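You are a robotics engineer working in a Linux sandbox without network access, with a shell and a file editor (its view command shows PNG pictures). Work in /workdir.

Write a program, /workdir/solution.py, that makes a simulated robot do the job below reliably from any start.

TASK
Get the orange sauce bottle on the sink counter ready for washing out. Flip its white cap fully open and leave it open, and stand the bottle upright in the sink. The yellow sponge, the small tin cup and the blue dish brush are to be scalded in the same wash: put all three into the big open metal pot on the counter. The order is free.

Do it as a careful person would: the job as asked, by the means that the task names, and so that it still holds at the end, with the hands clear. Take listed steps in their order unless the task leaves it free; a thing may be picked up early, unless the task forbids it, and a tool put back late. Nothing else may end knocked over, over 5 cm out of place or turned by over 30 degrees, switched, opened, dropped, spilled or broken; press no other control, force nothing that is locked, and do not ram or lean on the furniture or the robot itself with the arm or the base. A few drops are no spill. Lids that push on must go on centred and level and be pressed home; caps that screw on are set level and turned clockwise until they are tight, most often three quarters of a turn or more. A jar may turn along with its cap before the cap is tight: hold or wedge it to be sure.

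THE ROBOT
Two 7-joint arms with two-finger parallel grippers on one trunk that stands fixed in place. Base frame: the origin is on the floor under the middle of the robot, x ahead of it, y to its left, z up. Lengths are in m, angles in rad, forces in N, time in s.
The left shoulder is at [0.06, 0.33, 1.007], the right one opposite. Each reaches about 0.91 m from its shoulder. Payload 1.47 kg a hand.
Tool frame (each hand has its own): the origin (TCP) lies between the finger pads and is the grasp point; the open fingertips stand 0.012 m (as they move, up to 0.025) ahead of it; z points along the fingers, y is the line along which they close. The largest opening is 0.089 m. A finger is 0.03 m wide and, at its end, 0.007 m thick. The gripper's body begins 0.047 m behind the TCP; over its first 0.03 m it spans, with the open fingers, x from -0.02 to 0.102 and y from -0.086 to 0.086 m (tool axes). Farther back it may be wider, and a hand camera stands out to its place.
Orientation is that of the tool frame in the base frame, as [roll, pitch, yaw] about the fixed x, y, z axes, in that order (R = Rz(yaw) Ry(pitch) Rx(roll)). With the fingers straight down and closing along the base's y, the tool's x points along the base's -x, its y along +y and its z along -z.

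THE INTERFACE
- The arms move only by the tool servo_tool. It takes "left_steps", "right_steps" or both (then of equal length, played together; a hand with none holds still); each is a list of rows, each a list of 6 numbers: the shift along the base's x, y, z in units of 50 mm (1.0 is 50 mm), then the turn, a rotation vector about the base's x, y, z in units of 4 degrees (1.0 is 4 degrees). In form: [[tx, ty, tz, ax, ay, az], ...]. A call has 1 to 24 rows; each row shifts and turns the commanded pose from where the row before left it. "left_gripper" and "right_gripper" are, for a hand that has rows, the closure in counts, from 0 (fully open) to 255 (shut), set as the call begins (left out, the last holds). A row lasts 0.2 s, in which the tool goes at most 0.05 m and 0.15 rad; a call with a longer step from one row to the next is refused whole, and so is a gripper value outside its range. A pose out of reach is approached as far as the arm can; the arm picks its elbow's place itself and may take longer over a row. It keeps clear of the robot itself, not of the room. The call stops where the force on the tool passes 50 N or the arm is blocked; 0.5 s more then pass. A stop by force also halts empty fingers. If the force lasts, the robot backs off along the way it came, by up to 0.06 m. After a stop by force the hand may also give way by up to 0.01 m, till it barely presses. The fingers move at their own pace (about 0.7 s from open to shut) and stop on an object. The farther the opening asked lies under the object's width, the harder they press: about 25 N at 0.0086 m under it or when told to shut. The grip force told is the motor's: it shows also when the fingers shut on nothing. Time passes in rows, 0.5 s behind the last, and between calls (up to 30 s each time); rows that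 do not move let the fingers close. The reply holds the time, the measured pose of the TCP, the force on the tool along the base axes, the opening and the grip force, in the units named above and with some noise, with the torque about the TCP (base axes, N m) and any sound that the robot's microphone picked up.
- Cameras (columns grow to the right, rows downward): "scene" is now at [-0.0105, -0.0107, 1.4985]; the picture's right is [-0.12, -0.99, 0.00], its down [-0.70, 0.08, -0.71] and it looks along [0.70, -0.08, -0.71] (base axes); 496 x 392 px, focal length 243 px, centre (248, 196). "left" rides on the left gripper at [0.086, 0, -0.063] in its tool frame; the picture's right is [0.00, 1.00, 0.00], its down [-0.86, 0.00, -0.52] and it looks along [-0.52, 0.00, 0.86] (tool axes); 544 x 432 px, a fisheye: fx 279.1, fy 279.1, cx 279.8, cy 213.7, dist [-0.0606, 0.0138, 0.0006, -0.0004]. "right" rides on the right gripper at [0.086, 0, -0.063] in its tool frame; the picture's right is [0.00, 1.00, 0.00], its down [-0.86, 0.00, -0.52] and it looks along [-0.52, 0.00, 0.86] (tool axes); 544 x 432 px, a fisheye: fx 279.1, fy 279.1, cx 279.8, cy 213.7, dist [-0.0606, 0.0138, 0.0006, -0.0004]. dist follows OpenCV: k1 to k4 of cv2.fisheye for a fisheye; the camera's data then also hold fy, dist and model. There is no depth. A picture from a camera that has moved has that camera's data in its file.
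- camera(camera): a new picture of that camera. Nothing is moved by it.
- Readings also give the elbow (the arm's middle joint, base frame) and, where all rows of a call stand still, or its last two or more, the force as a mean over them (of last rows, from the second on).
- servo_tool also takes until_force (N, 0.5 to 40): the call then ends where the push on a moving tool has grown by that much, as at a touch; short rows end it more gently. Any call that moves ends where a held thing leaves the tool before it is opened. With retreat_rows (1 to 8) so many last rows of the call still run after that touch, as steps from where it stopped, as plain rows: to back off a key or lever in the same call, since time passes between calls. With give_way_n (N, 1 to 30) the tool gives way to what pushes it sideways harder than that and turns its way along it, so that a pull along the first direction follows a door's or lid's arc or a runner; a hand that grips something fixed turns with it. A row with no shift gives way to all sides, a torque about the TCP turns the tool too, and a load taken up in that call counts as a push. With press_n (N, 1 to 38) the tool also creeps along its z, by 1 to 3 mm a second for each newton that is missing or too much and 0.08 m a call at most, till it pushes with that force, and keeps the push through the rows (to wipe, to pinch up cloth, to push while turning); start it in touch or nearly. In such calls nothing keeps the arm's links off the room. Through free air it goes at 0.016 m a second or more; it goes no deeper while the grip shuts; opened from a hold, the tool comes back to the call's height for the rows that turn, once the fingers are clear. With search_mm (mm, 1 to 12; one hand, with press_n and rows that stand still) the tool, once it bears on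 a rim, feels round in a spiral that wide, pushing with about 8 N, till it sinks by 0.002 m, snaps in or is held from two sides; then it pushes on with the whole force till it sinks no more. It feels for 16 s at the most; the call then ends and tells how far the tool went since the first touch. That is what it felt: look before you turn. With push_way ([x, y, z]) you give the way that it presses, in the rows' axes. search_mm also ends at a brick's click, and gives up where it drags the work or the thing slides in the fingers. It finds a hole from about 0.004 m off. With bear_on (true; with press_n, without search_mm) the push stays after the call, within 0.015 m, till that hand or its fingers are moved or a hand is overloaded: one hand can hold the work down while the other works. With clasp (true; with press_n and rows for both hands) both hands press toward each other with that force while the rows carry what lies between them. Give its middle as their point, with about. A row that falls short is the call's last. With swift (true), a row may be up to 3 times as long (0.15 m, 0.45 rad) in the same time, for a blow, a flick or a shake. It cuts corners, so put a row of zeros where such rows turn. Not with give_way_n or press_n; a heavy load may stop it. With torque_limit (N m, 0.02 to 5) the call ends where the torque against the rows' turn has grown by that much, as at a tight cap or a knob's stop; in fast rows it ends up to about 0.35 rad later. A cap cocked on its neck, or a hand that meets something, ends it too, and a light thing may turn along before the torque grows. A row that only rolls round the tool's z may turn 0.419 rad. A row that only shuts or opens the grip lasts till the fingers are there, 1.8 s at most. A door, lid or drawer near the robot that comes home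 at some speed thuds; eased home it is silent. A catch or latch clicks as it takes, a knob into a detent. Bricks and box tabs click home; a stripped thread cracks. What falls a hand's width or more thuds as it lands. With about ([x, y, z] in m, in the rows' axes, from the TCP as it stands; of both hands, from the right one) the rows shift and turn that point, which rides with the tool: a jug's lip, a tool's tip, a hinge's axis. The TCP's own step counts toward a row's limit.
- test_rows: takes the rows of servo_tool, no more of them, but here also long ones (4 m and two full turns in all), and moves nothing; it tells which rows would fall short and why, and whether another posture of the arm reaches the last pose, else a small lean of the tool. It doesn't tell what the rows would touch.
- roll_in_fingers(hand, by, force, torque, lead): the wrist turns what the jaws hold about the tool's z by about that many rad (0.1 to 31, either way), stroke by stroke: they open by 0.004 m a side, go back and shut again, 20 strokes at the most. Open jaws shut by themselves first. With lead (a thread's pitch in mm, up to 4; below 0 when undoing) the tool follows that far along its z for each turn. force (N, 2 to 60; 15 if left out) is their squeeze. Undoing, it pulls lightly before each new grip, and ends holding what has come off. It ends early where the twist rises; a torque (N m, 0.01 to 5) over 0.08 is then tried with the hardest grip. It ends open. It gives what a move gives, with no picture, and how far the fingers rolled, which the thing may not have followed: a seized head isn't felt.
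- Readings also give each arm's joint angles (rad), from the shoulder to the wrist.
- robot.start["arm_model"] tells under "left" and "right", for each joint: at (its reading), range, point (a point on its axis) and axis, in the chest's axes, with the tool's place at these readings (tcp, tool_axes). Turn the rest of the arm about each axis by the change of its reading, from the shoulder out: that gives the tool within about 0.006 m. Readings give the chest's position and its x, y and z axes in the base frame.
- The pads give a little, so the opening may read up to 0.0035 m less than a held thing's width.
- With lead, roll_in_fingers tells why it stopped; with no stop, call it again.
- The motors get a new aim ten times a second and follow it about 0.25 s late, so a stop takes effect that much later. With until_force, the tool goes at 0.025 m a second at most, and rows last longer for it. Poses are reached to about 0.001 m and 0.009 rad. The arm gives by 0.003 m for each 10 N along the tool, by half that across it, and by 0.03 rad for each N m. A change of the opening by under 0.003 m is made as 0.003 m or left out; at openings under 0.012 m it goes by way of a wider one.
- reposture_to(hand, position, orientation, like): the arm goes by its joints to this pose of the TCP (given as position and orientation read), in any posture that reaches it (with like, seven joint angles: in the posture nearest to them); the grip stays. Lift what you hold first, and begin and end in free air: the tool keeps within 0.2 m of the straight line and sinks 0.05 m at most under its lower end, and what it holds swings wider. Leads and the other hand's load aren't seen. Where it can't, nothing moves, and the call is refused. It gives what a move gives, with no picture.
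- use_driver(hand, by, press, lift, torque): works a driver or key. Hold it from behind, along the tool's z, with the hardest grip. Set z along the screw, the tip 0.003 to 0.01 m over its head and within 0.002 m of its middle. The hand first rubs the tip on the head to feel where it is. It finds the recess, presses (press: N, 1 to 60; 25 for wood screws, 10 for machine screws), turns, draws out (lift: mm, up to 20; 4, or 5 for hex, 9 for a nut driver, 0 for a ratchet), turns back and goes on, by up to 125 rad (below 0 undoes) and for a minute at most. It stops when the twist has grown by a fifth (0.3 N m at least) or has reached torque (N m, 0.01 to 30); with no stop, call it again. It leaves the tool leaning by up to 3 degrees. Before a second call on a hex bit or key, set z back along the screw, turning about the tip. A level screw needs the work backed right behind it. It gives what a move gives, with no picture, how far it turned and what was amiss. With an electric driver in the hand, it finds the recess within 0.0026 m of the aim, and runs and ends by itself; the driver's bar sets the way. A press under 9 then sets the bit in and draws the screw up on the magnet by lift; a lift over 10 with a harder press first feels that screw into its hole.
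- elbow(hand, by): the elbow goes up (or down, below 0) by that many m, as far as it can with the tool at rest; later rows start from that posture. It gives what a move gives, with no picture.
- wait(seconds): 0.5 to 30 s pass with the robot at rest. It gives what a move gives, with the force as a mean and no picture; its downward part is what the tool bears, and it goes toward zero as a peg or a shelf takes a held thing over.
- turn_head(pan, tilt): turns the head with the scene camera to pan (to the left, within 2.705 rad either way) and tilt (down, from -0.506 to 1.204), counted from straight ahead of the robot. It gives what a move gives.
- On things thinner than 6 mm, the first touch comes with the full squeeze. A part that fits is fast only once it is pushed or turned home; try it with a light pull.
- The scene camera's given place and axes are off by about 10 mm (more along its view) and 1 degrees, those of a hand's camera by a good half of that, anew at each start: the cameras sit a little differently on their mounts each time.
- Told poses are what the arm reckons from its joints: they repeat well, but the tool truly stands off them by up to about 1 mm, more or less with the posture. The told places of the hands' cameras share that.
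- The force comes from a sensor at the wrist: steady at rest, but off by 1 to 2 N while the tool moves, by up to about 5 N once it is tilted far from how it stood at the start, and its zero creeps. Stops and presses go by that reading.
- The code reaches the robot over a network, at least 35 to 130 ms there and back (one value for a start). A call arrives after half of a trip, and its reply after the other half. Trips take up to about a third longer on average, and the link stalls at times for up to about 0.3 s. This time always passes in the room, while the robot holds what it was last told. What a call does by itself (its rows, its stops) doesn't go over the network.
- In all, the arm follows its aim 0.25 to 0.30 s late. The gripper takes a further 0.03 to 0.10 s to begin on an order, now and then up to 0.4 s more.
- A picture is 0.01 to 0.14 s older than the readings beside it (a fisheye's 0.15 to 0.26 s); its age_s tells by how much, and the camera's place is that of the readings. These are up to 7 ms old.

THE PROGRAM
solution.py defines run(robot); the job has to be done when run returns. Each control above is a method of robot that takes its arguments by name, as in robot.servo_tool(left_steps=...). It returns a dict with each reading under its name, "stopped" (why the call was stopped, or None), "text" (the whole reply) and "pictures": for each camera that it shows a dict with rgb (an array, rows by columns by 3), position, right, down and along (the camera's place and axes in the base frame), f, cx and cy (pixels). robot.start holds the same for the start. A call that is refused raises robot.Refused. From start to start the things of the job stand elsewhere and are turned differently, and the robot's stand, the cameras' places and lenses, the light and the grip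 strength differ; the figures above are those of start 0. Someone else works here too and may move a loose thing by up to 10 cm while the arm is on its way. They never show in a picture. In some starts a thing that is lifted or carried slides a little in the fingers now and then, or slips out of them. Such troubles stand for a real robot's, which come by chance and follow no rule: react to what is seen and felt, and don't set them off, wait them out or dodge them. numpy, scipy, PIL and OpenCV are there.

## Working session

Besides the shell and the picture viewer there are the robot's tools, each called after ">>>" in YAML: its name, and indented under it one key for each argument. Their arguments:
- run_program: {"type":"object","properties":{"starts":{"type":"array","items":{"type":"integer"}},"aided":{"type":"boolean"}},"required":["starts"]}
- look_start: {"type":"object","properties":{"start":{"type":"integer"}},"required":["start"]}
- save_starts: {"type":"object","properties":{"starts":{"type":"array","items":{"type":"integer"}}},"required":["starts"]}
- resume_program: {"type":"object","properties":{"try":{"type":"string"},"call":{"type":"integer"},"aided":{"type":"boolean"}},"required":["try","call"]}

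Start 0 reads:
clock: 0.0
left_position: [0.2915, 0.1321, 1.2976]
left_orientation: [-3.141, 0.0, 3.14]
left_wrist_force: [0.0, 0.0, 0.0]
left_moment: [0.0, 0.0, 0.0]
left_width: 0.0888
left_grasp_force: 0.1
left_joint angles: [0.766, -0.269, -0.04, 1.306, -0.012, 2.105, -2.423]
left_elbow: [0.042, 0.3499, 1.303]
right_position: [0.2998, -0.1133, 1.2707]
right_orientation: [-3.141, 0.0, -3.142]
right_wrist_force: [0.0, 0.0, 0.0]
right_moment: [0.0, 0.0, 0.0]
right_width: 0.0888
right_grasp_force: 0.1
right_joint angles: [0.731, -0.281, 0.003, 1.417, 0.0, 2.005, -2.407]
right_elbow: [0.037, -0.3501, 1.3029]
chest position: [-0.0001, 0.0, 1.007]
chest axes: [[1.0, 0.0, 0.0], [0.0, 1.0, 0.0], [0.0, 0.0, 1.0]]
head pan, tilt: [-0.117, 0.784]
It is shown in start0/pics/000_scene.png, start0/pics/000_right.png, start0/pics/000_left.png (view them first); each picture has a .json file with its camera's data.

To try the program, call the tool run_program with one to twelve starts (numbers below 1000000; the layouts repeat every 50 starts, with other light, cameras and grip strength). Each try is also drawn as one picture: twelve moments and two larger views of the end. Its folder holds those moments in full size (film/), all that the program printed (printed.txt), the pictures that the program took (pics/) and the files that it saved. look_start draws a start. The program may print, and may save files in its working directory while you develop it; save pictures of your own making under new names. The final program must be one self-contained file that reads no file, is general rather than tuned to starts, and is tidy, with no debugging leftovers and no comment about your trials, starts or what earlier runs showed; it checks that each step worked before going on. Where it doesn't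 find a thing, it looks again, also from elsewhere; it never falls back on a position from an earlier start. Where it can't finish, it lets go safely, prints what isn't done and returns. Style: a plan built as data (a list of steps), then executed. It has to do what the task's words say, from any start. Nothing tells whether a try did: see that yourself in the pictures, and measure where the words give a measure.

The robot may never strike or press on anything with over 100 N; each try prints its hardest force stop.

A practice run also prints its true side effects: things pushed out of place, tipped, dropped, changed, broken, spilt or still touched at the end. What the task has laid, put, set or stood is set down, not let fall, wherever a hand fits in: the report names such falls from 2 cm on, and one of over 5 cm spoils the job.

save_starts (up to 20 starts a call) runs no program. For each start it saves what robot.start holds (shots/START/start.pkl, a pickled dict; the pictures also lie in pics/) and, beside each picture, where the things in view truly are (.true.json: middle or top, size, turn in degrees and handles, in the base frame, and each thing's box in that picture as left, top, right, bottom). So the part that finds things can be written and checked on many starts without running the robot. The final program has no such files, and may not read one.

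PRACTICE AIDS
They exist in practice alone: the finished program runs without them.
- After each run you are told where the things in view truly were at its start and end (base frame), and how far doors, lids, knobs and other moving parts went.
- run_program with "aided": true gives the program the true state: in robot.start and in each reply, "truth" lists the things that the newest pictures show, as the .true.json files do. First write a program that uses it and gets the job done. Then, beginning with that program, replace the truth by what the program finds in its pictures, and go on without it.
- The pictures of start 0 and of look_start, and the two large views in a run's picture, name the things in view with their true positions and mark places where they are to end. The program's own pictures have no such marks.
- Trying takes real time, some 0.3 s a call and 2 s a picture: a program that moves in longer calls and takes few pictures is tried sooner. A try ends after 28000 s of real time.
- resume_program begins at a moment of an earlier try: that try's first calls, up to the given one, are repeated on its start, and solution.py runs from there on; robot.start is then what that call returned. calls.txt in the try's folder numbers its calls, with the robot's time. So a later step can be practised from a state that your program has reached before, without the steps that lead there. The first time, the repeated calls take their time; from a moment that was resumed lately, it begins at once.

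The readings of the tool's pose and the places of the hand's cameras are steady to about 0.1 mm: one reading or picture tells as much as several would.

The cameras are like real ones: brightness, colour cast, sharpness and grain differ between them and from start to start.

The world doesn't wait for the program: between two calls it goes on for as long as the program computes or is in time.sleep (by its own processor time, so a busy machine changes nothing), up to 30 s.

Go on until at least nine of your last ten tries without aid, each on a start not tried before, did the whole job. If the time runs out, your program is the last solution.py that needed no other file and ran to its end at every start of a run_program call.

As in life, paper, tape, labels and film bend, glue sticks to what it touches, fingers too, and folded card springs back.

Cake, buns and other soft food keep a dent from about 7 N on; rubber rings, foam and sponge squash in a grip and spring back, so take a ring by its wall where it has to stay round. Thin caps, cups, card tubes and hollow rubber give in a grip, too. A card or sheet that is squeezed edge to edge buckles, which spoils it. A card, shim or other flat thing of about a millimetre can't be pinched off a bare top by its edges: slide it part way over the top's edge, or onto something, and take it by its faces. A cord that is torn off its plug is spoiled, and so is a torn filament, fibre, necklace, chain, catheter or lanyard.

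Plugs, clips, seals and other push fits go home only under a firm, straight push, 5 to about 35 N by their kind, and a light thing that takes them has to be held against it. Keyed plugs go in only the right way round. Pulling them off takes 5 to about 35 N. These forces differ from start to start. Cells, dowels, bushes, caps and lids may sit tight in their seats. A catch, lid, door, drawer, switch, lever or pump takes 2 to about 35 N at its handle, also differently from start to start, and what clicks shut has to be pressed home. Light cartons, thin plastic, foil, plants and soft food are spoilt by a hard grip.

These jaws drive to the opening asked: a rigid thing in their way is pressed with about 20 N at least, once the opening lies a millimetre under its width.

```bash
cd /workdir; ls -laR . | head -50; for f in start0/pics/*.json; do echo $f; cat $f; echo; done; nproc; python3 -V; pip list 2>/dev/null | head -50
```

```text
.:
total 16
drwxr-xr-x  4 agent agent 4096 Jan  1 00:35 .
drwxr-xr-x 22 root  root  4096 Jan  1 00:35 ..
drwxr-xr-x  2 agent agent 4096 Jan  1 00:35 pics
drwxr-xr-x  3 agent agent 4096 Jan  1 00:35 start0

./pics:
total 8
drwxr-xr-x 2 agent agent 4096 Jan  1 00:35 .
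drwxr-xr-x 4 agent agent 4096 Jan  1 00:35 ..

./start0:
total 12
drwxr-xr-x 3 agent agent 4096 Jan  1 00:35 .
drwxr-xr-x 4 agent agent 4096 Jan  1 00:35 ..
drwxr-xr-x 2 agent agent 4096 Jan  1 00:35 pics

./start0/pics:
total 980
drwxr-xr-x 2 agent agent   4096 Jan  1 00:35 .
drwxr-xr-x 3 agent agent   4096 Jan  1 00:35 ..
-rw-r--r-- 1 agent agent    272 Jan  1  1970 000_left.json
-rw-r--r-- 1 agent agent 371502 Jan  1  1970 000_left.png
-rw-r--r-- 1 agent agent    271 Jan  1  1970 000_right.json
-rw-r--r-- 1 agent agent 328361 Jan  1  1970 000_right.png
-rw-r--r-- 1 agent agent    201 Jan  1  1970 000_scene.json
-rw-r--r-- 1 agent agent 277433 Jan  1  1970 000_scene.png
start0/pics/000_left.json
{"position": [0.2055, 0.1325, 1.3613], "right": [0.002, 1.0, 0.0007], "down": [0.8559, -0.0021, 0.5172], "along": [0.5172, -0.0004, -0.8559], "f": 279.1, "cx": 279.8, "cy": 213.7, "fy": 279.1, "dist": [-0.0606, 0.0138, 0.0006, -0.0004], "model": "fisheye", "age_s": 0.239}
start0/pics/000_right.json
{"position": [0.2124, -0.1132, 1.3327], "right": [0.0, 1.0, -0.0003], "down": [0.8558, 0.0001, 0.5173], "along": [0.5173, -0.0002, -0.8558], "f": 279.1, "cx": 279.8, "cy": 213.7, "fy": 279.1, "dist": [-0.0606, 0.0138, 0.0006, -0.0004], "model": "fisheye", "age_s": 0.184}
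start0/pics/000_scene.json
{"position": [-0.0105, -0.0107, 1.4985], "right": [-0.1163, -0.9932, 0.0], "down": [-0.7009, 0.0821, -0.7085], "along": [0.7037, -0.0824, -0.7057], "f": 243.3, "cx": 248.0, "cy": 196.0, "age_s": 0.094}
2
Python 3.13.15
```

View /workdir/start0/pics/000_scene.png

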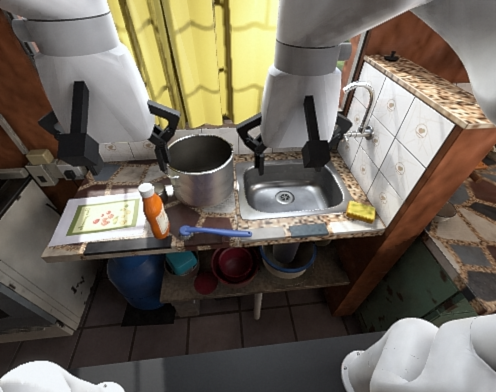

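View /workdir/start0/pics/000_right.png

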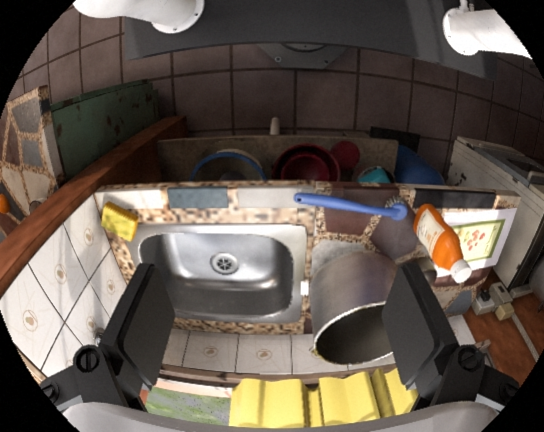

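View /workdir/start0/pics/000_left.png

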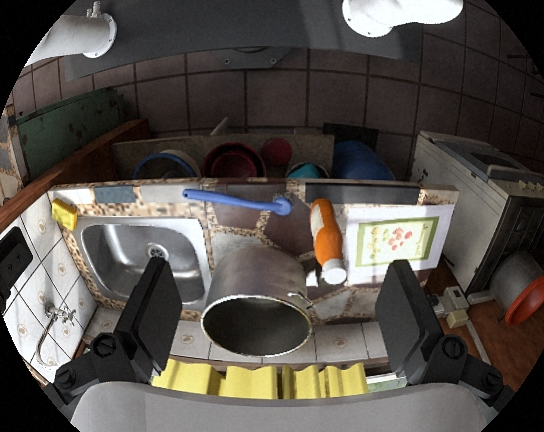

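>>> look_start:
  start: 0

```text
clock: 0.0
left_position: [0.2915, 0.1321, 1.2976]
left_orientation: [-3.141, 0.0, 3.14]
left_wrist_force: [0.0, 0.0, 0.0]
left_moment: [0.0, 0.0, 0.0]
left_width: 0.0888
left_grasp_force: 0.1
left_joint angles: [0.766, -0.269, -0.04, 1.306, -0.012, 2.105, -2.423]
left_elbow: [0.042, 0.3499, 1.303]
right_position: [0.2998, -0.1133, 1.2707]
right_orientation: [-3.141, 0.0, -3.142]
right_wrist_force: [0.0, 0.0, 0.0]
right_moment: [0.0, 0.0, 0.0]
right_width: 0.0888
right_grasp_force: 0.1
right_joint angles: [0.731, -0.281, 0.003, 1.417, 0.0, 2.005, -2.407]
right_elbow: [0.037, -0.3501, 1.3029]
chest position: [-0.0001, 0.0, 1.007]
chest axes: [[1.0, 0.0, 0.0], [0.0, 1.0, 0.0], [0.0, 0.0, 1.0]]
head pan, tilt: [-0.117, 0.784]
pictures: runs/001_start0/pics/000_scene.png, runs/001_start0/pics/000_right.png, runs/001_start0/pics/000_left.png
```

>>> save_starts:
  starts: [0,1,2,3,4,5,6,7,8,9,10,11,12,13,14,15,16,17,18,19]

```text
shots/0: start.pkl, 
shots/1: start.pkl, 
shots/2: start.pkl, 
shots/3: start.pkl, 
shots/4: start.pkl, 
shots/5: start.pkl, 
shots/6: start.pkl, 
shots/7: start.pkl, 
shots/8: start.pkl, 
shots/9: start.pkl, 
shots/10: start.pkl, 
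shots/11: start.pkl, 
shots/12: start.pkl, 
shots/13: start.pkl, 
shots/14: start.pkl, 
shots/15: start.pkl, 
shots/16: start.pkl, 
shots/17: start.pkl, 
shots/18: start.pkl, 
shots/19: start.pkl, 
```

```bash
cd /workdir; ls -R shots/0 runs | head -40; cat shots/0/pics/*.true.json; python3 -c "
import pickle
d=pickle.load(open('shots/0/start.pkl','rb'))
for k,v in d.items():
    if k!='pictures': print(k,v)
for k,v in d['pictures'].items(): print(k,{a:(b if a!='rgb' else b.shape) for a,b in v.items()})
"
```

```text
runs:
001_start0

runs/001_start0:
pics

runs/001_start0/pics:
000_left.json
000_left.png
000_right.json
000_right.png
000_scene.json
000_scene.png

shots/0:
pics
start.pkl

shots/0/pics:
000_left.json
000_left.png
000_right.json
000_right.png
000_scene.json
000_scene.png
stopped None
text clock: 0.0
left_position: [0.2915, 0.1321, 1.2976]
left_orientation: [-3.141, 0.0, 3.14]
left_wrist_force: [0.0, 0.0, 0.0]
left_moment: [0.0, 0.0, 0.0]
left_width: 0.0888
left_grasp_force: 0.1
left_joint angles: [0.766, -0.269, -0.04, 1.306, -0.012, 2.105, -2.423]
left_elbow: [0.042, 0.3499, 1.303]
right_position: [0.2998, -0.1133, 1.2707]
right_orientation: [-3.141, 0.0, -3.142]
right_wrist_force: [0.0, 0.0, 0.0]
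right_moment: [0.0, 0.0, 0.0]
right_width: 0.0888
right_grasp_force: 0.1
right_joint angles: [0.731, -0.281, 0.003, 1.417, 0.0, 2.005, -2.407]
right_elbow: [0.037, -0.3501, 1.3029]
chest position: [-0.0001, 0.0, 1.007]
chest axes: [[1.0, 0.0, 0.0], [0.0, 1.0, 0.0], [0.0, 0.0, 1.0]]
head pan, tilt: [-0.117, 0.784]
clock 0.0
left_position [0.2915, 0.1321, 1.2976]
left_orientation [-3.141, 0.0, 3.14]
left_wrist_force [0.0, 0.0, 0.0]
left_moment [0.0, 0.0, 0.0]
left_width 0.0888
left_grasp_force 0.1
left_joint angles [0.766, -0.269, -0.04, 1.306, -0.012, 2.105, -2.423]
left_elbow [0.042, 0.3499, 1.303]
right_position [0.2998, -0.1133, 1.2707]
right_orientation [-3.141, 0.0, -3.142]
right_wrist_force [0.0, 0.0, 0.0]
right_moment [0.0, 0.0, 0.0]
right_width 0.0888
right_grasp_force 0.1
right_joint angles [0.731, -0.281, 0.003, 1.417, 0.0, 2.005, -2.407]
right_elbow [0.037, -0.3501, 1.3029]
chest position [-0.0001, 0.0, 1.007]
chest axes [[1.0, 0.0, 0.0], [0.0, 1.0, 0.0], [0.0, 0.0, 1.0]]
head pan, tilt [-0.117, 0.784]
arm_model {'left': {'at': [0.76637, -0.26791, -0.04032, 1.30481, -0.01274, 2.10522, -2.42217], 'range': [[-3.05433, 3.05433], [-2.02458, 2.05949], [-3.05433, 3.05433], [-0.05236, 3.15905], [-3.05433, 3.05433], [-1.65806, 3.10669], [-3.05433, 3.05433]], 'point': [[0.06, 0.33, 0.0], [0.06, 0.33, 0.0], [0.0041, 0.3838, 0.2825], [0.042, 0.3503, 0.2964], [0.2345, 0.1823, 0.5374], [0.2345, 0.1823, 0.5374], [0.2915, 0.1322, 0.4404]], 'axis': [[0.0, 0.0, -1.0], [0.6936, 0.7204, 0.0], [0.1907, -0.1837, -0.9643], [0.665, 0.7468, -0.0107], [-0.6466, 0.5684, -0.5088], [0.6602, 0.7511, 0.0002], [0.0003, -0.0005, 1.0]], 'slides': [False, False, False, False, False, False, False], 'tcp': [0.2915, 0.1323, 0.2906], 'tool_axes': [[-1.0, 0.0016, 0.0003], [0.0016, 1.0, 0.0005], [-0.0003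, 0.0005, -1.0]]}, 'right': {'at': [0.73094, -0.28082, 0.00332, 1.41721, 0.00052, 2.00573, -2.40716], 'range': [[-3.05433, 3.05433], [-2.02458, 2.05949], [-3.05433, 3.05433], [-0.05236, 3.15905], [-3.05433, 3.05433], [-1.65806, 3.10669], [-3.05433, 3.05433]], 'point': [[0.06, -0.33, 0.0], [0.06, -0.33, 0.0], [-0.0005, -0.3842, 0.2815], [0.037, -0.3504, 0.2961], [0.2433, -0.1639, 0.5105], [0.2433, -0.1639, 0.5105], [0.2997, -0.1131, 0.4135]], 'axis': [[0.0, 0.0, 1.0], [-0.6676, 0.7445, 0.0], [-0.2063, -0.185, 0.9608], [-0.67, 0.7423, -0.0009], [0.6731, 0.6081, 0.4209], [-0.6702, 0.7422, -0.0004], [-0.0001, -0.0007, -1.0]], 'slides': [False, False, False, False, False, False, False], 'tcp': [0.2996, -0.1132, 0.2637], 'tool_axes': [[-1.0, -0.0001, 0.0001], [-0.0001, 1.0, -0.0007], [-0.0001, -0.0007, -1.0]]}}
scene {'position': array([-0.0105, -0.0107,  1.4985]), 'right': array([-0.1163, -0.9932,  0.    ]), 'down': array([-0.7009,  0.0821, -0.7085]), 'along': array([ 0.7037, -0.0824, -0.7057]), 'f': 243.3, 'cx': 248.0, 'cy': 196.0, 'age_s': 0.094, 'rgb': (392, 496, 3)}
right {'position': array([ 0.2124, -0.1132,  1.3327]), 'right': array([ 0.e+00,  1.e+00, -3.e-04]), 'down': array([8.558e-01, 1.000e-04, 5.173e-01]), 'along': array([ 5.173e-01, -2.000e-04, -8.558e-01]), 'f': 279.1, 'cx': 279.8, 'cy': 213.7, 'fy': 279.1, 'dist': array([-0.0606,  0.0138,  0.0006, -0.0004]), 'model': 'fisheye', 'age_s': 0.184, 'rgb': (432, 544, 3)}
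left {'position': array([0.2055, 0.1325, 1.3613]), 'right': array([2.e-03, 1.e+00, 7.e-04]), 'down': array([ 0.8559, -0.0021,  0.5172]), 'along': array([ 5.172e-01, -4.000e-04, -8.559e-01]), 'f': 279.1, 'cx': 279.8, 'cy': 213.7, 'fy': 279.1, 'dist': array([-0.0606,  0.0138,  0.0006, -0.0004]), 'model': 'fisheye', 'age_s': 0.239, 'rgb': (432, 544, 3)}cat: 'shots/0/pics/*.true.json': No such file or directory
```

View /workdir/runs/001_start0/pics/000_scene.png

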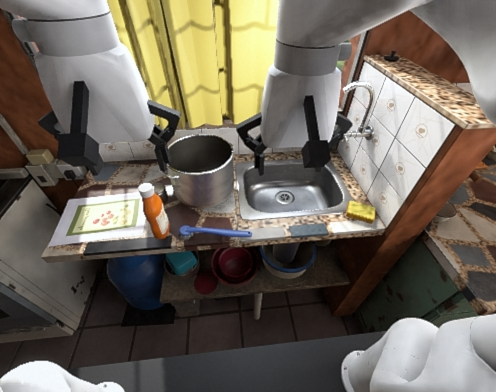

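```bash
cd /workdir; find . -name '*true*' | head; ls shots/1 shots/1/pics; mkdir -p tmp; python3 -c "
import pickle, numpy as np, cv2
ims=[]
for s in range(12):
    d=pickle.load(open(f'shots/{s}/start.pkl','rb'))
    im=d['pictures']['scene']['rgb'].copy()
    cv2.putText(im,str(s),(5,25),0,0.9,(255,0,0),2)
    ims.append(im)
    print(s,d['left_position'],d['right_position'],d['head pan, tilt'],d['chest position'],d['pictures']['scene']['position'],d['pictures']['scene']['f'],d['pictures']['left']['f'],d['pictures']['left']['cx'], 'truth' in d)
g=np.vstack([np.hstack(ims[i*4:i*4+4]) for i in range(3)])
cv2.imwrite('tmp/g.png',g[:,:,::-1])
"
```

```text
shots/1:
pics
start.pkl

shots/1/pics:
000_left.json
000_left.png
000_right.json
000_right.png
000_scene.json
000_scene.png
0 [0.2915, 0.1321, 1.2976] [0.2998, -0.1133, 1.2707] [-0.117, 0.784] [-0.0001, 0.0, 1.007] [-0.0105 -0.0107  1.4985] 243.3 279.1 279.8 False
1 [0.3317, 0.2088, 1.2684] [0.3874, -0.0572, 1.1997] [-0.052, 0.667] [0.0001, -0.0, 1.0071] [-0.0041 -0.0051  1.5096] 204.3 279.1 279.8 False
2 [0.287, 0.1423, 1.3028] [0.2902, -0.1366, 1.3144] [-0.218, 0.62] [-0.0, -0.0001, 1.0069] [-0.0043 -0.0217  1.5144] 197.7 279.1 279.8 False
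3 [0.2636, 0.1819, 1.3187] [0.3819, -0.082, 1.2246] [-0.199, 0.942] [-0.0, 0.0001, 1.0069] [-0.0217 -0.0161  1.4846] 190.5 279.1 279.8 False
4 [0.2474, 0.2033, 1.3117] [0.3268, -0.3301, 1.2294] [0.002, 0.906] [-0.0002, 0.0001, 1.0069] [-1.7500e-02  1.0000e-04  1.4877e+00] 210.8 279.1 279.8 False
5 [0.2985, 0.1161, 1.2837] [0.3712, -0.1243, 1.2221] [-0.293, 0.724] [-0.0, 0.0002, 1.0073] [-0.0108 -0.0274  1.504 ] 221.9 279.1 279.8 False
6 [0.3638, 0.1443, 1.2224] [0.2954, -0.1227, 1.2914] [-0.113, 0.604] [-0.0001, -0.0, 1.0071] [-0.0019 -0.0113  1.5159] 197.4 279.1 279.8 False
7 [0.3038, 0.1021, 1.2652] [0.359, -0.1573, 1.2281] [-0.133, 0.757] [-0.0, -0.0, 1.0071] [-0.0093 -0.0124  1.501 ] 210.3 279.1 279.8 False
8 [0.3021, 0.2496, 1.2746] [0.3268, -0.3301, 1.23] [-0.087, 0.717] [0.0001, 0.0, 1.0069] [ 0.0032 -0.0093  1.4963] 257.0 279.1 279.8 False
9 [0.2717, 0.1705, 1.2974] [0.3273, -0.3299, 1.2292] [-0.117, 0.778] [-0.0, -0.0, 1.007] [-0.0103 -0.0109  1.4989] 188.1 279.1 279.8 False
10 [0.3241, 0.2188, 1.283] [0.3654, -0.1427, 1.2003] [-0.201, 0.698] [-0.0001, 0.0001, 1.007] [-0.0074 -0.0193  1.5066] 230.1 279.1 279.8 False
11 [0.3455, 0.1838, 1.1993] [0.3044, -0.0986, 1.2837] [-0.295, 0.85] [0.0, 0.0, 1.007] [-0.0177 -0.0257  1.4926] 196.9 279.1 279.8 False
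```

View /workdir/tmp/g.png

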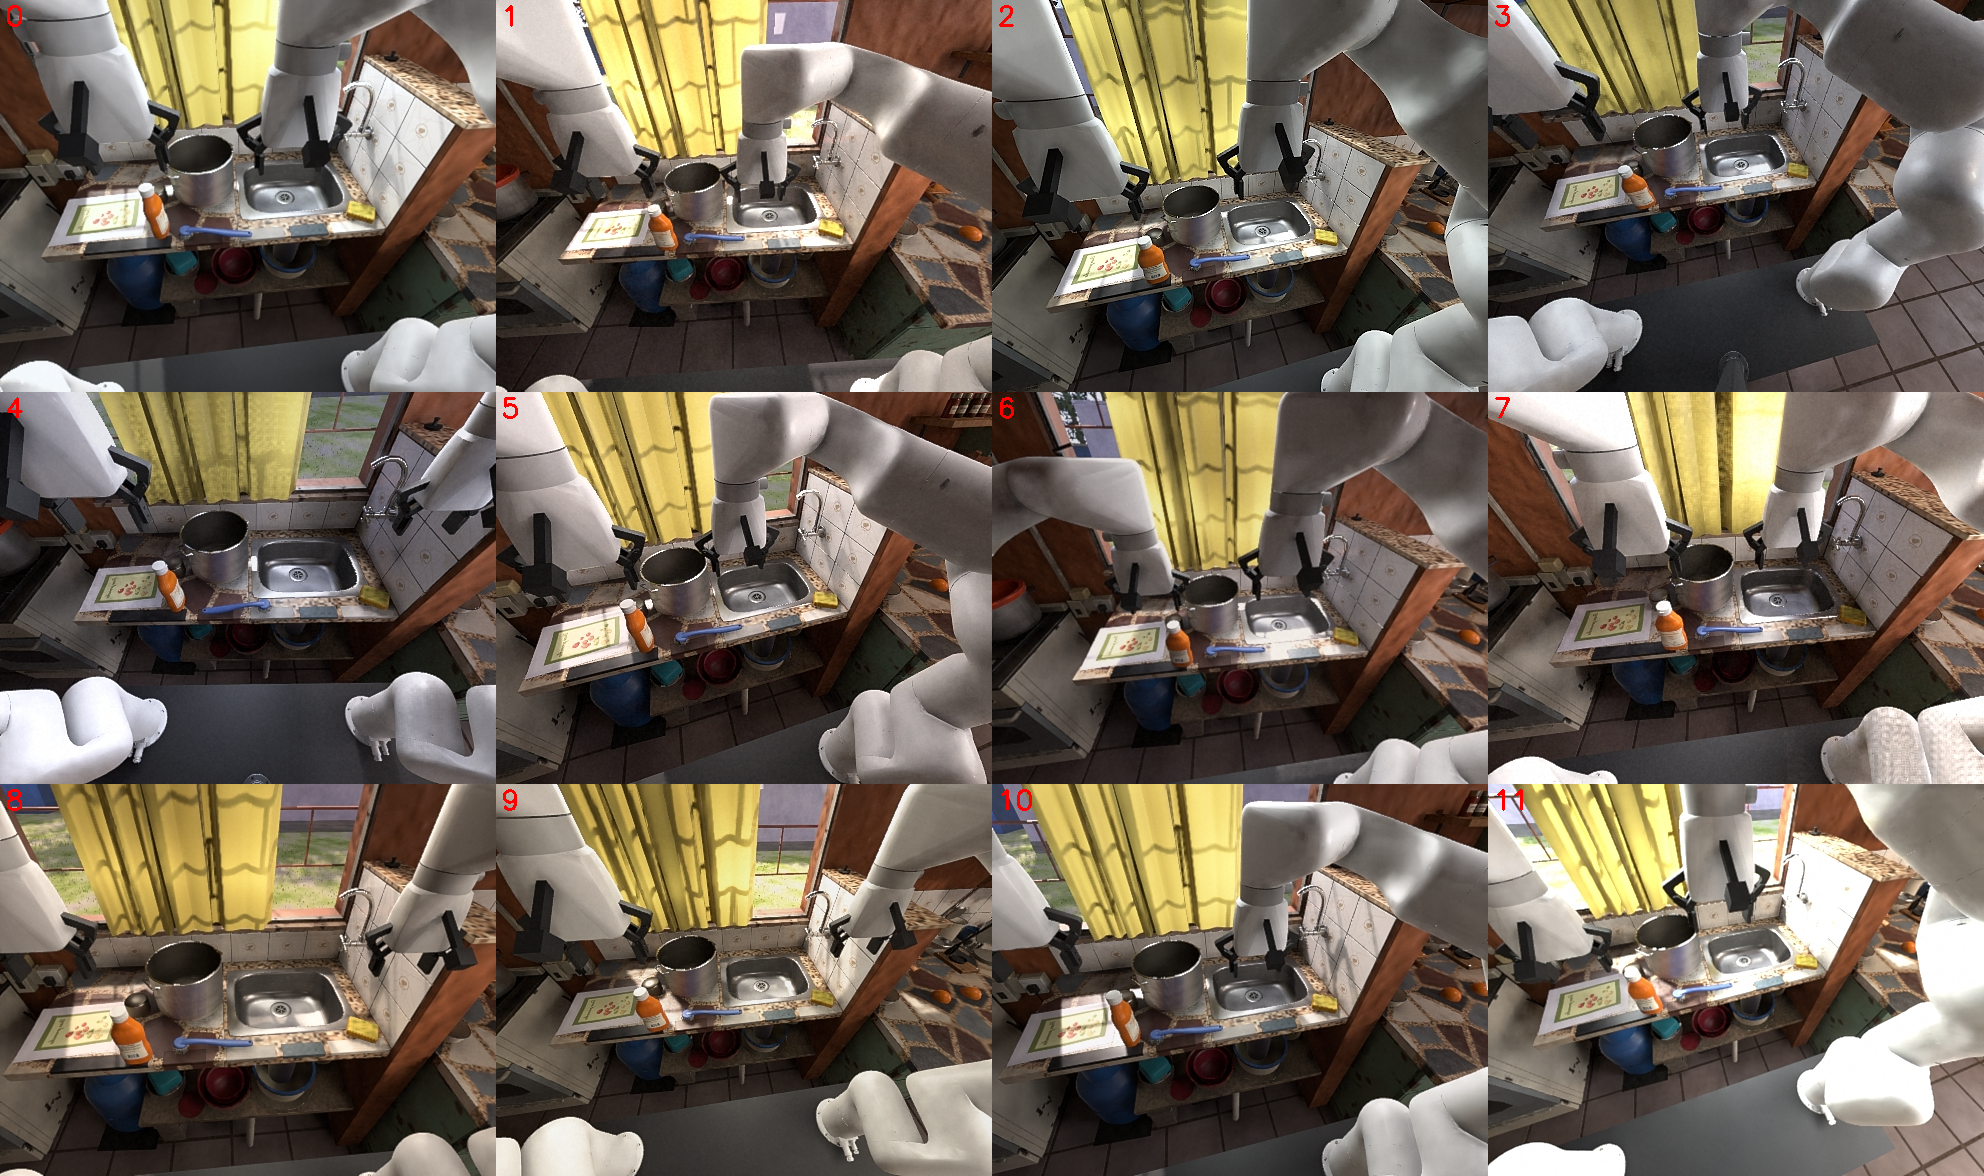

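```bash
cd /workdir; cat > solution.py <<'EOF'
def run(robot):
    print(robot.start.keys())
    print(robot.start.get("truth"))
    r = robot.camera(camera="scene")
    print(r.keys())
    print(r.get("truth"))
    print(r["text"])
    print([m for m in dir(robot) if not m.startswith("_")])
EOF
```

```text
(no output)
```

>>> run_program:
  starts: [0]
  aided: true

```text
start 0: the program ran to its end; ended at 0 s after 1 calls; force stops 0; side effects: none; picture: runs/003_start0/film.png
truly, at the start (base frame, m): 
truly, at the end (base frame, m): 
dict_keys(['stopped', 'text', 'clock', 'left_position', 'left_orientation', 'left_wrist_force', 'left_moment', 'left_width', 'left_grasp_force', 'left_joint angles', 'left_elbow', 'right_position', 'right_orientation', 'right_wrist_force', 'right_moment', 'right_width', 'right_grasp_force', 'right_joint angles', 'right_elbow', 'chest position', 'chest axes', 'head pan, tilt', 'truth', 'pictures', 'arm_model'])
[]
dict_keys(['stopped', 'text', 'taken', 'truth', 'pictures'])
[]
taken
['Refused', 'start']
```

```bash
cd /workdir; cat > geo.py <<'EOF'
import numpy as np, cv2, pickle, json, glob
def load(path):
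    d=json.load(open(path.replace('.png','.json')))
    for k in ('position','right','down','along','dist'):
        if k in d: d[k]=np.array(d[k],float)
    d['rgb']=cv2.imread(path)[:,:,::-1].copy()
    return d
def start(s): return pickle.load(open(f'shots/{s}/start.pkl','rb'))
def axes(c): return np.array([c['right'],c['down'],c['along']],float)
def project(c,P):
    P=np.asarray(P,float); q=(P-c['position'])@axes(c).T
    if c.get('model')=='fisheye':
        r=np.hypot(q[...,0],q[...,1])+1e-12; t=np.arctan2(r,q[...,2]); k=c['dist']; t2=t*t
        td=t*(1+t2*(k[0]+t2*(k[1]+t2*(k[2]+t2*k[3]))))
        return np.stack([c['cx']+c['f']*td*q[...,0]/r,c['cy']+c['fy']*td*q[...,1]/r],-1)
    return np.stack([c['cx']+c['f']*q[...,0]/q[...,2],c['cy']+c['f']*q[...,1]/q[...,2]],-1)
def ray(c,uv):
    uv=np.asarray(uv,float); x=(uv[...,0]-c['cx'])/c['f']; y=(uv[...,1]-c['cy'])/c.get('fy',c['f'])
    if c.get('model')=='fisheye':
        td=np.hypot(x,y)+1e-12; t=td.copy(); k=c['dist']
        for _ in range(12):
            t2=t*t; t=td/(1+t2*(k[0]+t2*(k[1]+t2*(k[2]+t2*k[3]))))
        d=np.stack([np.sin(t)*x/td,np.sin(t)*y/td,np.cos(t)],-1)
    else:
        d=np.stack([x,y,np.ones_like(x)],-1); d/=np.linalg.norm(d,axis=-1,keepdims=True)
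    return d@axes(c)
def onz(c,uv,z):
    d=ray(c,uv); t=(z-c['position'][2])/d[...,2]; return c['position']+d*t[...,None]
def tri(obs):
    A=np.zeros((3,3)); b=np.zeros(3)
    for c,uv in obs:
        d=ray(c,uv); M=np.eye(3)-np.outer(d,d); A+=M; b+=M@c['position']
    P=np.linalg.solve(A,b)
    return P,[np.round(project(c,P)-uv,1).tolist() for c,uv in obs]
def ortho(c,z,xr=(0.2,1.0),yr=(-0.7,0.7),res=0.001):
    xs=np.arange(xr[1],xr[0],-res); ys=np.arange(yr[1],yr[0],-res)
    X,Y=np.meshgrid(xs,ys,indexing='ij'); P=np.stack([X,Y,np.full_like(X,z)],-1)
    uv=project(c,P).astype(np.float32)
    return cv2.remap(c['rgb'],uv[...,0],uv[...,1],cv2.INTER_CUBIC)
def grid(im,xr,yr,res,step=0.05):
    im=im.copy()
    for x in np.arange(np.ceil(xr[0]/step)*step,xr[1],step):
        r=int(round((xr[1]-x)/res)); cv2.line(im,(0,r),(12,r),(0,255,0),1); cv2.putText(im,f'{x:.2f}',(14,r+4),0,0.4,(0,255,0),1)
        for y in np.arange(np.ceil(yr[0]/step)*step,yr[1],step):
            cv2.circle(im,(int(round((yr[1]-y)/res)),r),1,(0,255,0),-1)
    for y in np.arange(np.ceil(yr[0]/step)*step,yr[1],step):
        c=int(round((yr[1]-y)/res)); cv2.putText(im,f'{y:.2f}',(c-15,12),0,0.4,(0,255,0),1)
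    return im
def save(p,im): cv2.imwrite(p,np.ascontiguousarray(im[:,:,::-1]))
def crop(c,box,k=4):
    x0,y0,x1,y1=box; im=cv2.resize(c['rgb'][y0:y1,x0:x1],None,fx=k,fy=k,interpolation=cv2.INTER_CUBIC)
    st=20 if k<6 else 10
    for x in range((x0//st+1)*st,x1,st): cv2.putText(im,str(x),(int((x-x0+.5)*k)-12,12),0,0.4,(0,255,0),1); cv2.line(im,(int((x-x0+.5)*k),14),(int((x-x0+.5)*k),22),(0,255,0),1)
    for y in range((y0//st+1)*st,y1,st): cv2.putText(im,str(y),(0,int((y-y0+.5)*k)+4),0,0.4,(0,255,0),1); cv2.line(im,(26,int((y-y0+.5)*k)),(34,int((y-y0+.5)*k)),(0,255,0),1)
    return im
def tile(ims,n):
    h=max(i.shape[0] for i in ims); w=max(i.shape[1] for i in ims)
    ims=[np.pad(i,((0,h-i.shape[0]),(0,w-i.shape[1]),(0,0))) for i in ims]
    while len(ims)%n: ims.append(np.zeros_like(ims[0]))
    return np.vstack([np.hstack(ims[i:i+n]) for i in range(0,len(ims),n)])
EOF
python3 -c "
from geo import *
p=start(0)['pictures']; L,R,S=p['left'],p['right'],p['scene']
print('drain',tri([(R,(225,263)),(S,(285,196))]))
print('brush tail',tri([(R,(301,199)),(L,(189,192)),(S,(247,233))]))
print('brush head',tri([(R,(399,211)),(L,(283,207)),(S,(186,230))]))
print('cap',tri([(R,(461,273)),(L,(335,275)),(S,(146,187))]))
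print('sponge',tri([(R,(118,224)),(L,(64,215)),(S,(362,208))]))
print('potc',tri([(L,(257,327)),(S,(199,153))]))
print('corner',tri([(R,(516,193)),(L,(459,188)),(S,(43,257))]))
"
```

```text
drain (array([ 0.8293153 , -0.29751027,  0.63439266]), [[0.3, 0.1], [0.2, 0.0]])
brush tail (array([ 0.47306417, -0.0674283 ,  0.83681388]), [[1.6, -1.9], [0.0, 2.7], [1.0, 0.5]])
brush head (array([0.49040784, 0.13662828, 0.86311604]), [[-0.6, 0.3], [-1.1, -0.0], [-1.1, 0.3]])
cap (array([0.52216935, 0.22012398, 1.03300874]), [[-0.5, 0.4], [-1.8, -0.0], [-1.5, 0.3]])
sponge (array([ 0.52271036, -0.48752312,  0.8546993 ]), [[2.7, -2.5], [-0.9, 2.5], [1.3, 0.1]])
potc (array([0.73468276, 0.07967965, 0.98831863]), [[0.0, 0.6], [0.1, 0.4]])
corner (array([0.46009949, 0.58465564, 0.81874859]), [[1.6, 2.4], [-2.7, 0.9], [-1.3, 3.1]])
```

```bash
cd /workdir; cat > xlib.py <<'EOF'
import numpy as np, pickle
from scipy.spatial.transform import Rotation as Rot
def frame(z, x):
    z=np.array(z,float); z/=np.linalg.norm(z); x=np.array(x,float); x-=z*(x@z); x/=np.linalg.norm(x)
    return np.column_stack([x,np.cross(z,x),z])
def Rz(a): return Rot.from_rotvec([0,0,a]).as_matrix()
def tool(az, tilt, roll=0):
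    "fingers lean from straight down by tilt toward azimuth az"
    base=np.diag([-1.,1,-1])
    return Rz(np.radians(az))@Rot.from_rotvec([0,-np.radians(tilt),0]).as_matrix()@base@Rz(np.radians(roll))
CAM_P=np.array([0.086,0,-0.063]); CAM_D=np.array([-0.5173,0,0.8558])
def aim(target,dist,R):
    "TCP position so that the camera looks at target from dist"
    return np.array(target)-R@CAM_D*dist-R@CAM_P
class Bot:
    def __init__(s,robot):
        s.r=robot; s.last=robot.start; s.n=0; s.log=[]
    def pose(s,h):
        return np.array(s.last[h+'_position']),Rot.from_euler('xyz',s.last[h+'_orientation']).as_matrix()
    def rows(s,h,p,R=None,v=0.045,w=0.14,n=None):
        p0,R0=s.pose(h); R=R0 if R is None else R
        d=np.array(p)-p0; rv=Rot.from_matrix(R@R0.T).as_rotvec()
        n=n or max(1,int(np.ceil(max(np.linalg.norm(d)/v,np.linalg.norm(rv)/w))))
        return [list(d/n/0.05)+list(np.degrees(rv)/n/4)]*n
    def move(s,h,p,R=None,v=0.045,w=0.14,grip=None,quiet=False,**kw):
        rows=s.rows(h,p,R,v,w)
        if grip is not None: kw[h+'_gripper']=grip
        for i in range(0,len(rows),24):
            s.last=s.r.servo_tool(**{h+'_steps':rows[i:i+24]},**kw)
            if s.last['stopped']: break
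        p1,R1=s.pose(h)
        if not quiet: print(h,'move',np.round(p,3),'err',np.round(p1-p,4),'rot',0 if R is None else round(np.degrees(Rot.from_matrix(R@R1.T).magnitude()),1),'F',s.last[h+'_wrist_force'],'w',s.last[h+'_width'],'stop',s.last['stopped'],'q',s.last[h+'_joint angles'])
        return s.last
    def grip(s,h,c,n=1):
        s.last=s.r.servo_tool(**{h+'_steps':[[0]*6]*n,h+'_gripper':c})
        print(h,'grip',c,'w',s.last[h+'_width'],'f',s.last[h+'_grasp_force'],'F',s.last[h+'_wrist_force'],s.last['stopped'])
        return s.last
    def snap(s,cam,name=None):
        c=s.r.camera(camera=cam)['pictures'][cam]
        s.n+=1
        if name: pickle.dump(c,open(name+'.pkl','wb'))
        return c
EOF
cat > x1.py <<'EOF'
def run(robot):
    b=Bot(robot)
    r=b.move('right',[0.38,-0.28,1.25],tool(0,0))
    print(r['text']); print(r.keys(), r.get('pictures',{}).keys())
    b.move('left',[0.38,0.36,1.25],tool(0,0))
    b.snap('scene','s0'); b.snap('left','l0'); b.snap('right','r0')
    R=tool(0,-31)
    b.move('left',[0.52,0.22,1.22],R); b.snap('left','l1')
    b.move('left',[0.68,0.20,1.22],R); b.snap('left','l2')
    b.move('right',[0.52,-0.28,1.2],R); b.snap('right','r1')
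    b.move('right',[0.68,-0.25,1.2],R); b.snap('right','r2')
    cap=np.array([0.522,0.22,1.025])
    b.move('left',[0.52,0.22,1.2],R)
    b.move('left',aim(cap,0.16,R),R); b.snap('left','c0')
    for i,az in enumerate([0,-60,-110,0,50]):
        R=tool(az,15)
        b.move('left',aim(cap,0.17,R),R); b.snap('left',f'c{i+1}')
EOF
cat xlib.py x1.py > solution.py
```

```text
(no output)
```

>>> run_program:
  starts: [0]

```text
start 0: the program ran to its end; ended at 24 s after 26 calls; force stops 0; side effects: none; picture: runs/004_start0/film.png
truly, at the start (base frame, m): 
truly, at the end (base frame, m): 
-0.0001, 0.0001, 1.007]
chest axes: [[1.0, 0.0, 0.0], [0.0, 1.0, -0.0001], [0.0, 0.0001, 1.0]]
head pan, tilt: [-0.117, 0.784]
dict_keys(['stopped', 'text', 'clock', 'left_position', 'left_orientation', 'left_wrist_force', 'left_moment', 'left_width', 'left_grasp_force', 'left_joint angles', 'left_elbow', 'right_position', 'right_orientation', 'right_wrist_force', 'right_moment', 'right_width', 'right_grasp_force', 'right_joint angles', 'right_elbow', "right joints allow a turn about the tool's z of", 'chest position', 'chest axes', 'head pan, tilt', 'pictures']) dict_keys([])
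left move [0.38 0.36 1.25] err [0.0001 0.0007 0.0002] rot 0.2 F [-0.1, 0.1, 0.0] w 0.0888 stop None q [0.649, -0.396, -0.478, 1.525, -0.194, 1.967, -3.016]
left move [0.52 0.22 1.22] err [-0.0462  0.0463  0.0103] rot 10.4 F [0.0, 0.3, -0.1] w 0.0888 stop None q [2.976, -0.702, -1.759, 0.358, -0.796, 2.641, -2.63]
left move [0.68 0.2  1.22] err [-0.2058  0.066   0.01  ] rot 10.5 F [0.1, 0.1, -0.1] w 0.0888 stop None q [2.974, -0.7, -1.766, 0.363, -0.789, 2.635, -2.63]
right move [ 0.52 -0.28  1.2 ] err [-0.0346 -0.0001  0.0121] rot 7.6 F [0.0, 0.0, 0.2] w 0.0888 stop None q [0.106, 0.614, -0.073, 0.379, 0.105, 2.555, -3.025]
right move [ 0.68 -0.25  1.2 ] err [-0.194  -0.0291  0.0104] rot 7.4 F [0.2, 0.4, -0.2] w 0.0888 stop None q [0.11, 0.62, -0.073, 0.375, 0.106, 2.559, -3.021]
left move [0.52 0.22 1.2 ] err [-0.0448  0.0444  0.0287] rot 10.4 F [0.1, 0.4, -0.1] w 0.0888 stop None q [2.976, -0.695, -1.813, 0.37, -0.747, 2.625, -2.635]
left move [0.563 0.22  1.087] err [-0.0293  0.0143  0.0437] rot 3.8 F [0.2, 0.4, -0.1] w 0.0888 stop None q [3.053, -0.881, -1.946, 0.401, -0.707, 2.505, -2.641]
left move [0.499 0.22  1.104] err [ 0.0002  0.0002 -0.0001] rot 0.6 F [-0.3, -0.2, 0.3] w 0.0888 stop None q [1.82, -0.859, -0.977, 1.958, -0.904, 1.555, -2.222]
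left move [0.51  0.24  1.104] err [-0.0003 -0.0011 -0.0007] rot 0.5 F [0.2, 0.1, 0.0] w 0.0888 stop None q [2.438, -1.625, -0.6, 1.784, -1.401, 2.272, -3.061]
left move [0.53  0.242 1.104] err [-0.0199 -0.0019 -0.0021] rot 48.6 F [-0.2, 0.0, 0.2] w 0.0888 stop None q [2.597, -1.719, -0.449, 1.772, -1.534, 2.443, -3.063]
left move [0.499 0.22  1.104] err [0.0002 0.     0.0011] rot 0.3 F [0.1, -0.4, 0.4] w 0.0888 stop None q [2.62, -1.625, -0.546, 1.881, -1.628, 2.494, -1.965]
left move [0.507 0.202 1.104] err [-0.0001 -0.0003 -0.0003] rot 0.4 F [-0.3, 0.2, 0.2] w 0.0888 stop None q [2.723, -1.475, -0.675, 1.693, -1.649, 2.587, -1.112]
```

```bash
cd /workdir; ls runs/004_start0 runs/004_start0/pics; cat runs/004_start0/calls.txt | cut -c1-200 | head -30; head -40 runs/004_start0/printed.txt; python3 -c "
from geo import *
D='runs/004_start0/'
ld=lambda n: pickle.load(open(D+n+'.pkl','rb'))
save('tmp/a.png',tile([ld(n)['rgb'] for n in 's0 l0 r0 l1 r1 c0 c1 c2 c3 c4 c5'.split()],4))
"
```

```text
runs/004_start0:
c0.pkl
c1.pkl
c2.pkl
c3.pkl
c4.pkl
c5.pkl
calls.txt
film
film.png
l0.pkl
l1.pkl
l2.pkl
pics
printed.txt
r0.pkl
r1.pkl
r2.pkl
s0.pkl
solution.py

runs/004_start0/pics:
000_left.json
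000_left.png
000_right.json
000_right.png
000_scene.json
000_scene.png
003_scene.json
003_scene.png
004_left.json
004_left.png
005_right.json
005_right.png
007_left.json
007_left.png
009_left.json
009_left.png
012_right.json
012_right.png
014_right.json
014_right.png
017_left.json
017_left.png
020_left.json
020_left.png
022_left.json
022_left.png
024_left.json
024_left.png
027_left.json
027_left.png
029_left.json
029_left.png
1 1.6 s servo_tool
2 3.6 s servo_tool
3 3.6 s camera
4 3.7 s camera
5 3.8 s camera
6 6.6 s servo_tool
7 6.7 s camera
8 7.7 s servo_tool
9 7.8 s camera
10 9.7 s servo_tool
11 9.8 s camera
12 10.6 s servo_tool
13 10.7 s camera
14 11.6 s servo_tool
15 14.1 s servo_tool
16 14.2 s camera
17 16.2 s servo_tool
18 16.3 s camera
19 18.6 s servo_tool
20 18.7 s camera
21 19.7 s servo_tool
22 19.8 s camera
23 22.0 s servo_tool
24 22.1 s camera
25 24.1 s servo_tool
26 24.2 s camera
right move [ 0.38 -0.28  1.25] err [-0.0004  0.     -0.0001] rot 0.1 F [-0.2, 0.4, 0.1] w 0.0888 stop None q [0.62, -0.349, -0.312, 1.525, -0.112, 1.948, -2.859]
clock: 1.6
left_position: [0.2914, 0.1322, 1.2976]
left_orientation: [-3.141, 0.0, 3.14]
left_wrist_force: [-0.1, 0.1, 0.1]
left_moment: [0.0, -0.01, -0.01]
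left_width: 0.0888
left_grasp_force: 0.1
left_joint angles: [0.766, -0.269, -0.04, 1.306, -0.012, 2.105, -2.423]
left_elbow: [0.042, 0.3499, 1.303]
right_position: [0.3796, -0.28, 1.2499]
right_orientation: [3.14, -0.002, -3.142]
right_wrist_force: [-0.2, 0.4, 0.1]
right_moment: [-0.04, -0.02, -0.01]
right_width: 0.0888
right_grasp_force: 0.1
right_joint angles: [0.62, -0.349, -0.312, 1.525, -0.112, 1.948, -2.859]
right_elbow: [0.0258, -0.374, 1.2989]
right joints allow a turn about the tool's z of: [6.283, -0.175]
chest position: [-0.0001, 0.0001, 1.007]
chest axes: [[1.0, 0.0, 0.0], [0.0, 1.0, -0.0001], [0.0, 0.0001, 1.0]]
head pan, tilt: [-0.117, 0.784]
dict_keys(['stopped', 'text', 'clock', 'left_position', 'left_orientation', 'left_wrist_force', 'left_moment', 'left_width', 'left_grasp_force', 'left_joint angles', 'left_elbow', 'right_position', 'right_orientation', 'right_wrist_force', 'right_moment', 'right_width', 'right_grasp_force', 'right_joint angles', 'right_elbow', "right joints allow a turn about the tool's z of", 'chest position', 'chest axes', 'head pan, tilt', 'pictures']) dict_keys([])
left move [0.38 0.36 1.25] err [0.0001 0.0007 0.0002] rot 0.2 F [-0.1, 0.1, 0.0] w 0.0888 stop None q [0.649, -0.396, -0.478, 1.525, -0.194, 1.967, -3.016]
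left move [0.52 0.22 1.22] err [-0.0462  0.0463  0.0103] rot 10.4 F [0.0, 0.3, -0.1] w 0.0888 stop None q [2.976, -0.702, -1.759, 0.358, -0.796, 2.641, -2.63]
left move [0.68 0.2  1.22] err [-0.2058  0.066   0.01  ] rot 10.5 F [0.1, 0.1, -0.1] w 0.0888 stop None q [2.974, -0.7, -1.766, 0.363, -0.789, 2.635, -2.63]
right move [ 0.52 -0.28  1.2 ] err [-0.0346 -0.0001  0.0121] rot 7.6 F [0.0, 0.0, 0.2] w 0.0888 stop None q [0.106, 0.614, -0.073, 0.379, 0.105, 2.555, -3.025]
right move [ 0.68 -0.25  1.2 ] err [-0.194  -0.0291  0.0104] rot 7.4 F [0.2, 0.4, -0.2] w 0.0888 stop None q [0.11, 0.62, -0.073, 0.375, 0.106, 2.559, -3.021]
left move [0.52 0.22 1.2 ] err [-0.0448  0.0444  0.0287] rot 10.4 F [0.1, 0.4, -0.1] w 0.0888 stop None q [2.976, -0.695, -1.813, 0.37, -0.747, 2.625, -2.635]
left move [0.563 0.22  1.087] err [-0.0293  0.0143  0.0437] rot 3.8 F [0.2, 0.4, -0.1] w 0.0888 stop None q [3.053, -0.881, -1.946, 0.401, -0.707, 2.505, -2.641]
left move [0.499 0.22  1.104] err [ 0.0002  0.0002 -0.0001] rot 0.6 F [-0.3, -0.2, 0.3] w 0.0888 stop None q [1.82, -0.859, -0.977, 1.958, -0.904, 1.555, -2.222]
left move [0.51  0.24  1.104] err [-0.0003 -0.0011 -0.0007] rot 0.5 F [0.2, 0.1, 0.0] w 0.0888 stop None q [2.438, -1.625, -0.6, 1.784, -1.401, 2.272, -3.061]
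left move [0.53  0.242 1.104] err [-0.0199 -0.0019 -0.0021] rot 48.6 F [-0.2, 0.0, 0.2] w 0.0888 stop None q [2.597, -1.719, -0.449, 1.772, -1.534, 2.443, -3.063]
left move [0.499 0.22  1.104] err [0.0002 0.     0.0011] rot 0.3 F [0.1, -0.4, 0.4] w 0.0888 stop None q [2.62, -1.625, -0.546, 1.881, -1.628, 2.494, -1.965]
left move [0.507 0.202 1.104] err [-0.0001 -0.0003 -0.0003] rot 0.4 F [-0.3, 0.2, 0.2] w 0.0888 stop None q [2.723, -1.475, -0.675, 1.693, -1.649, 2.587, -1.112]
```

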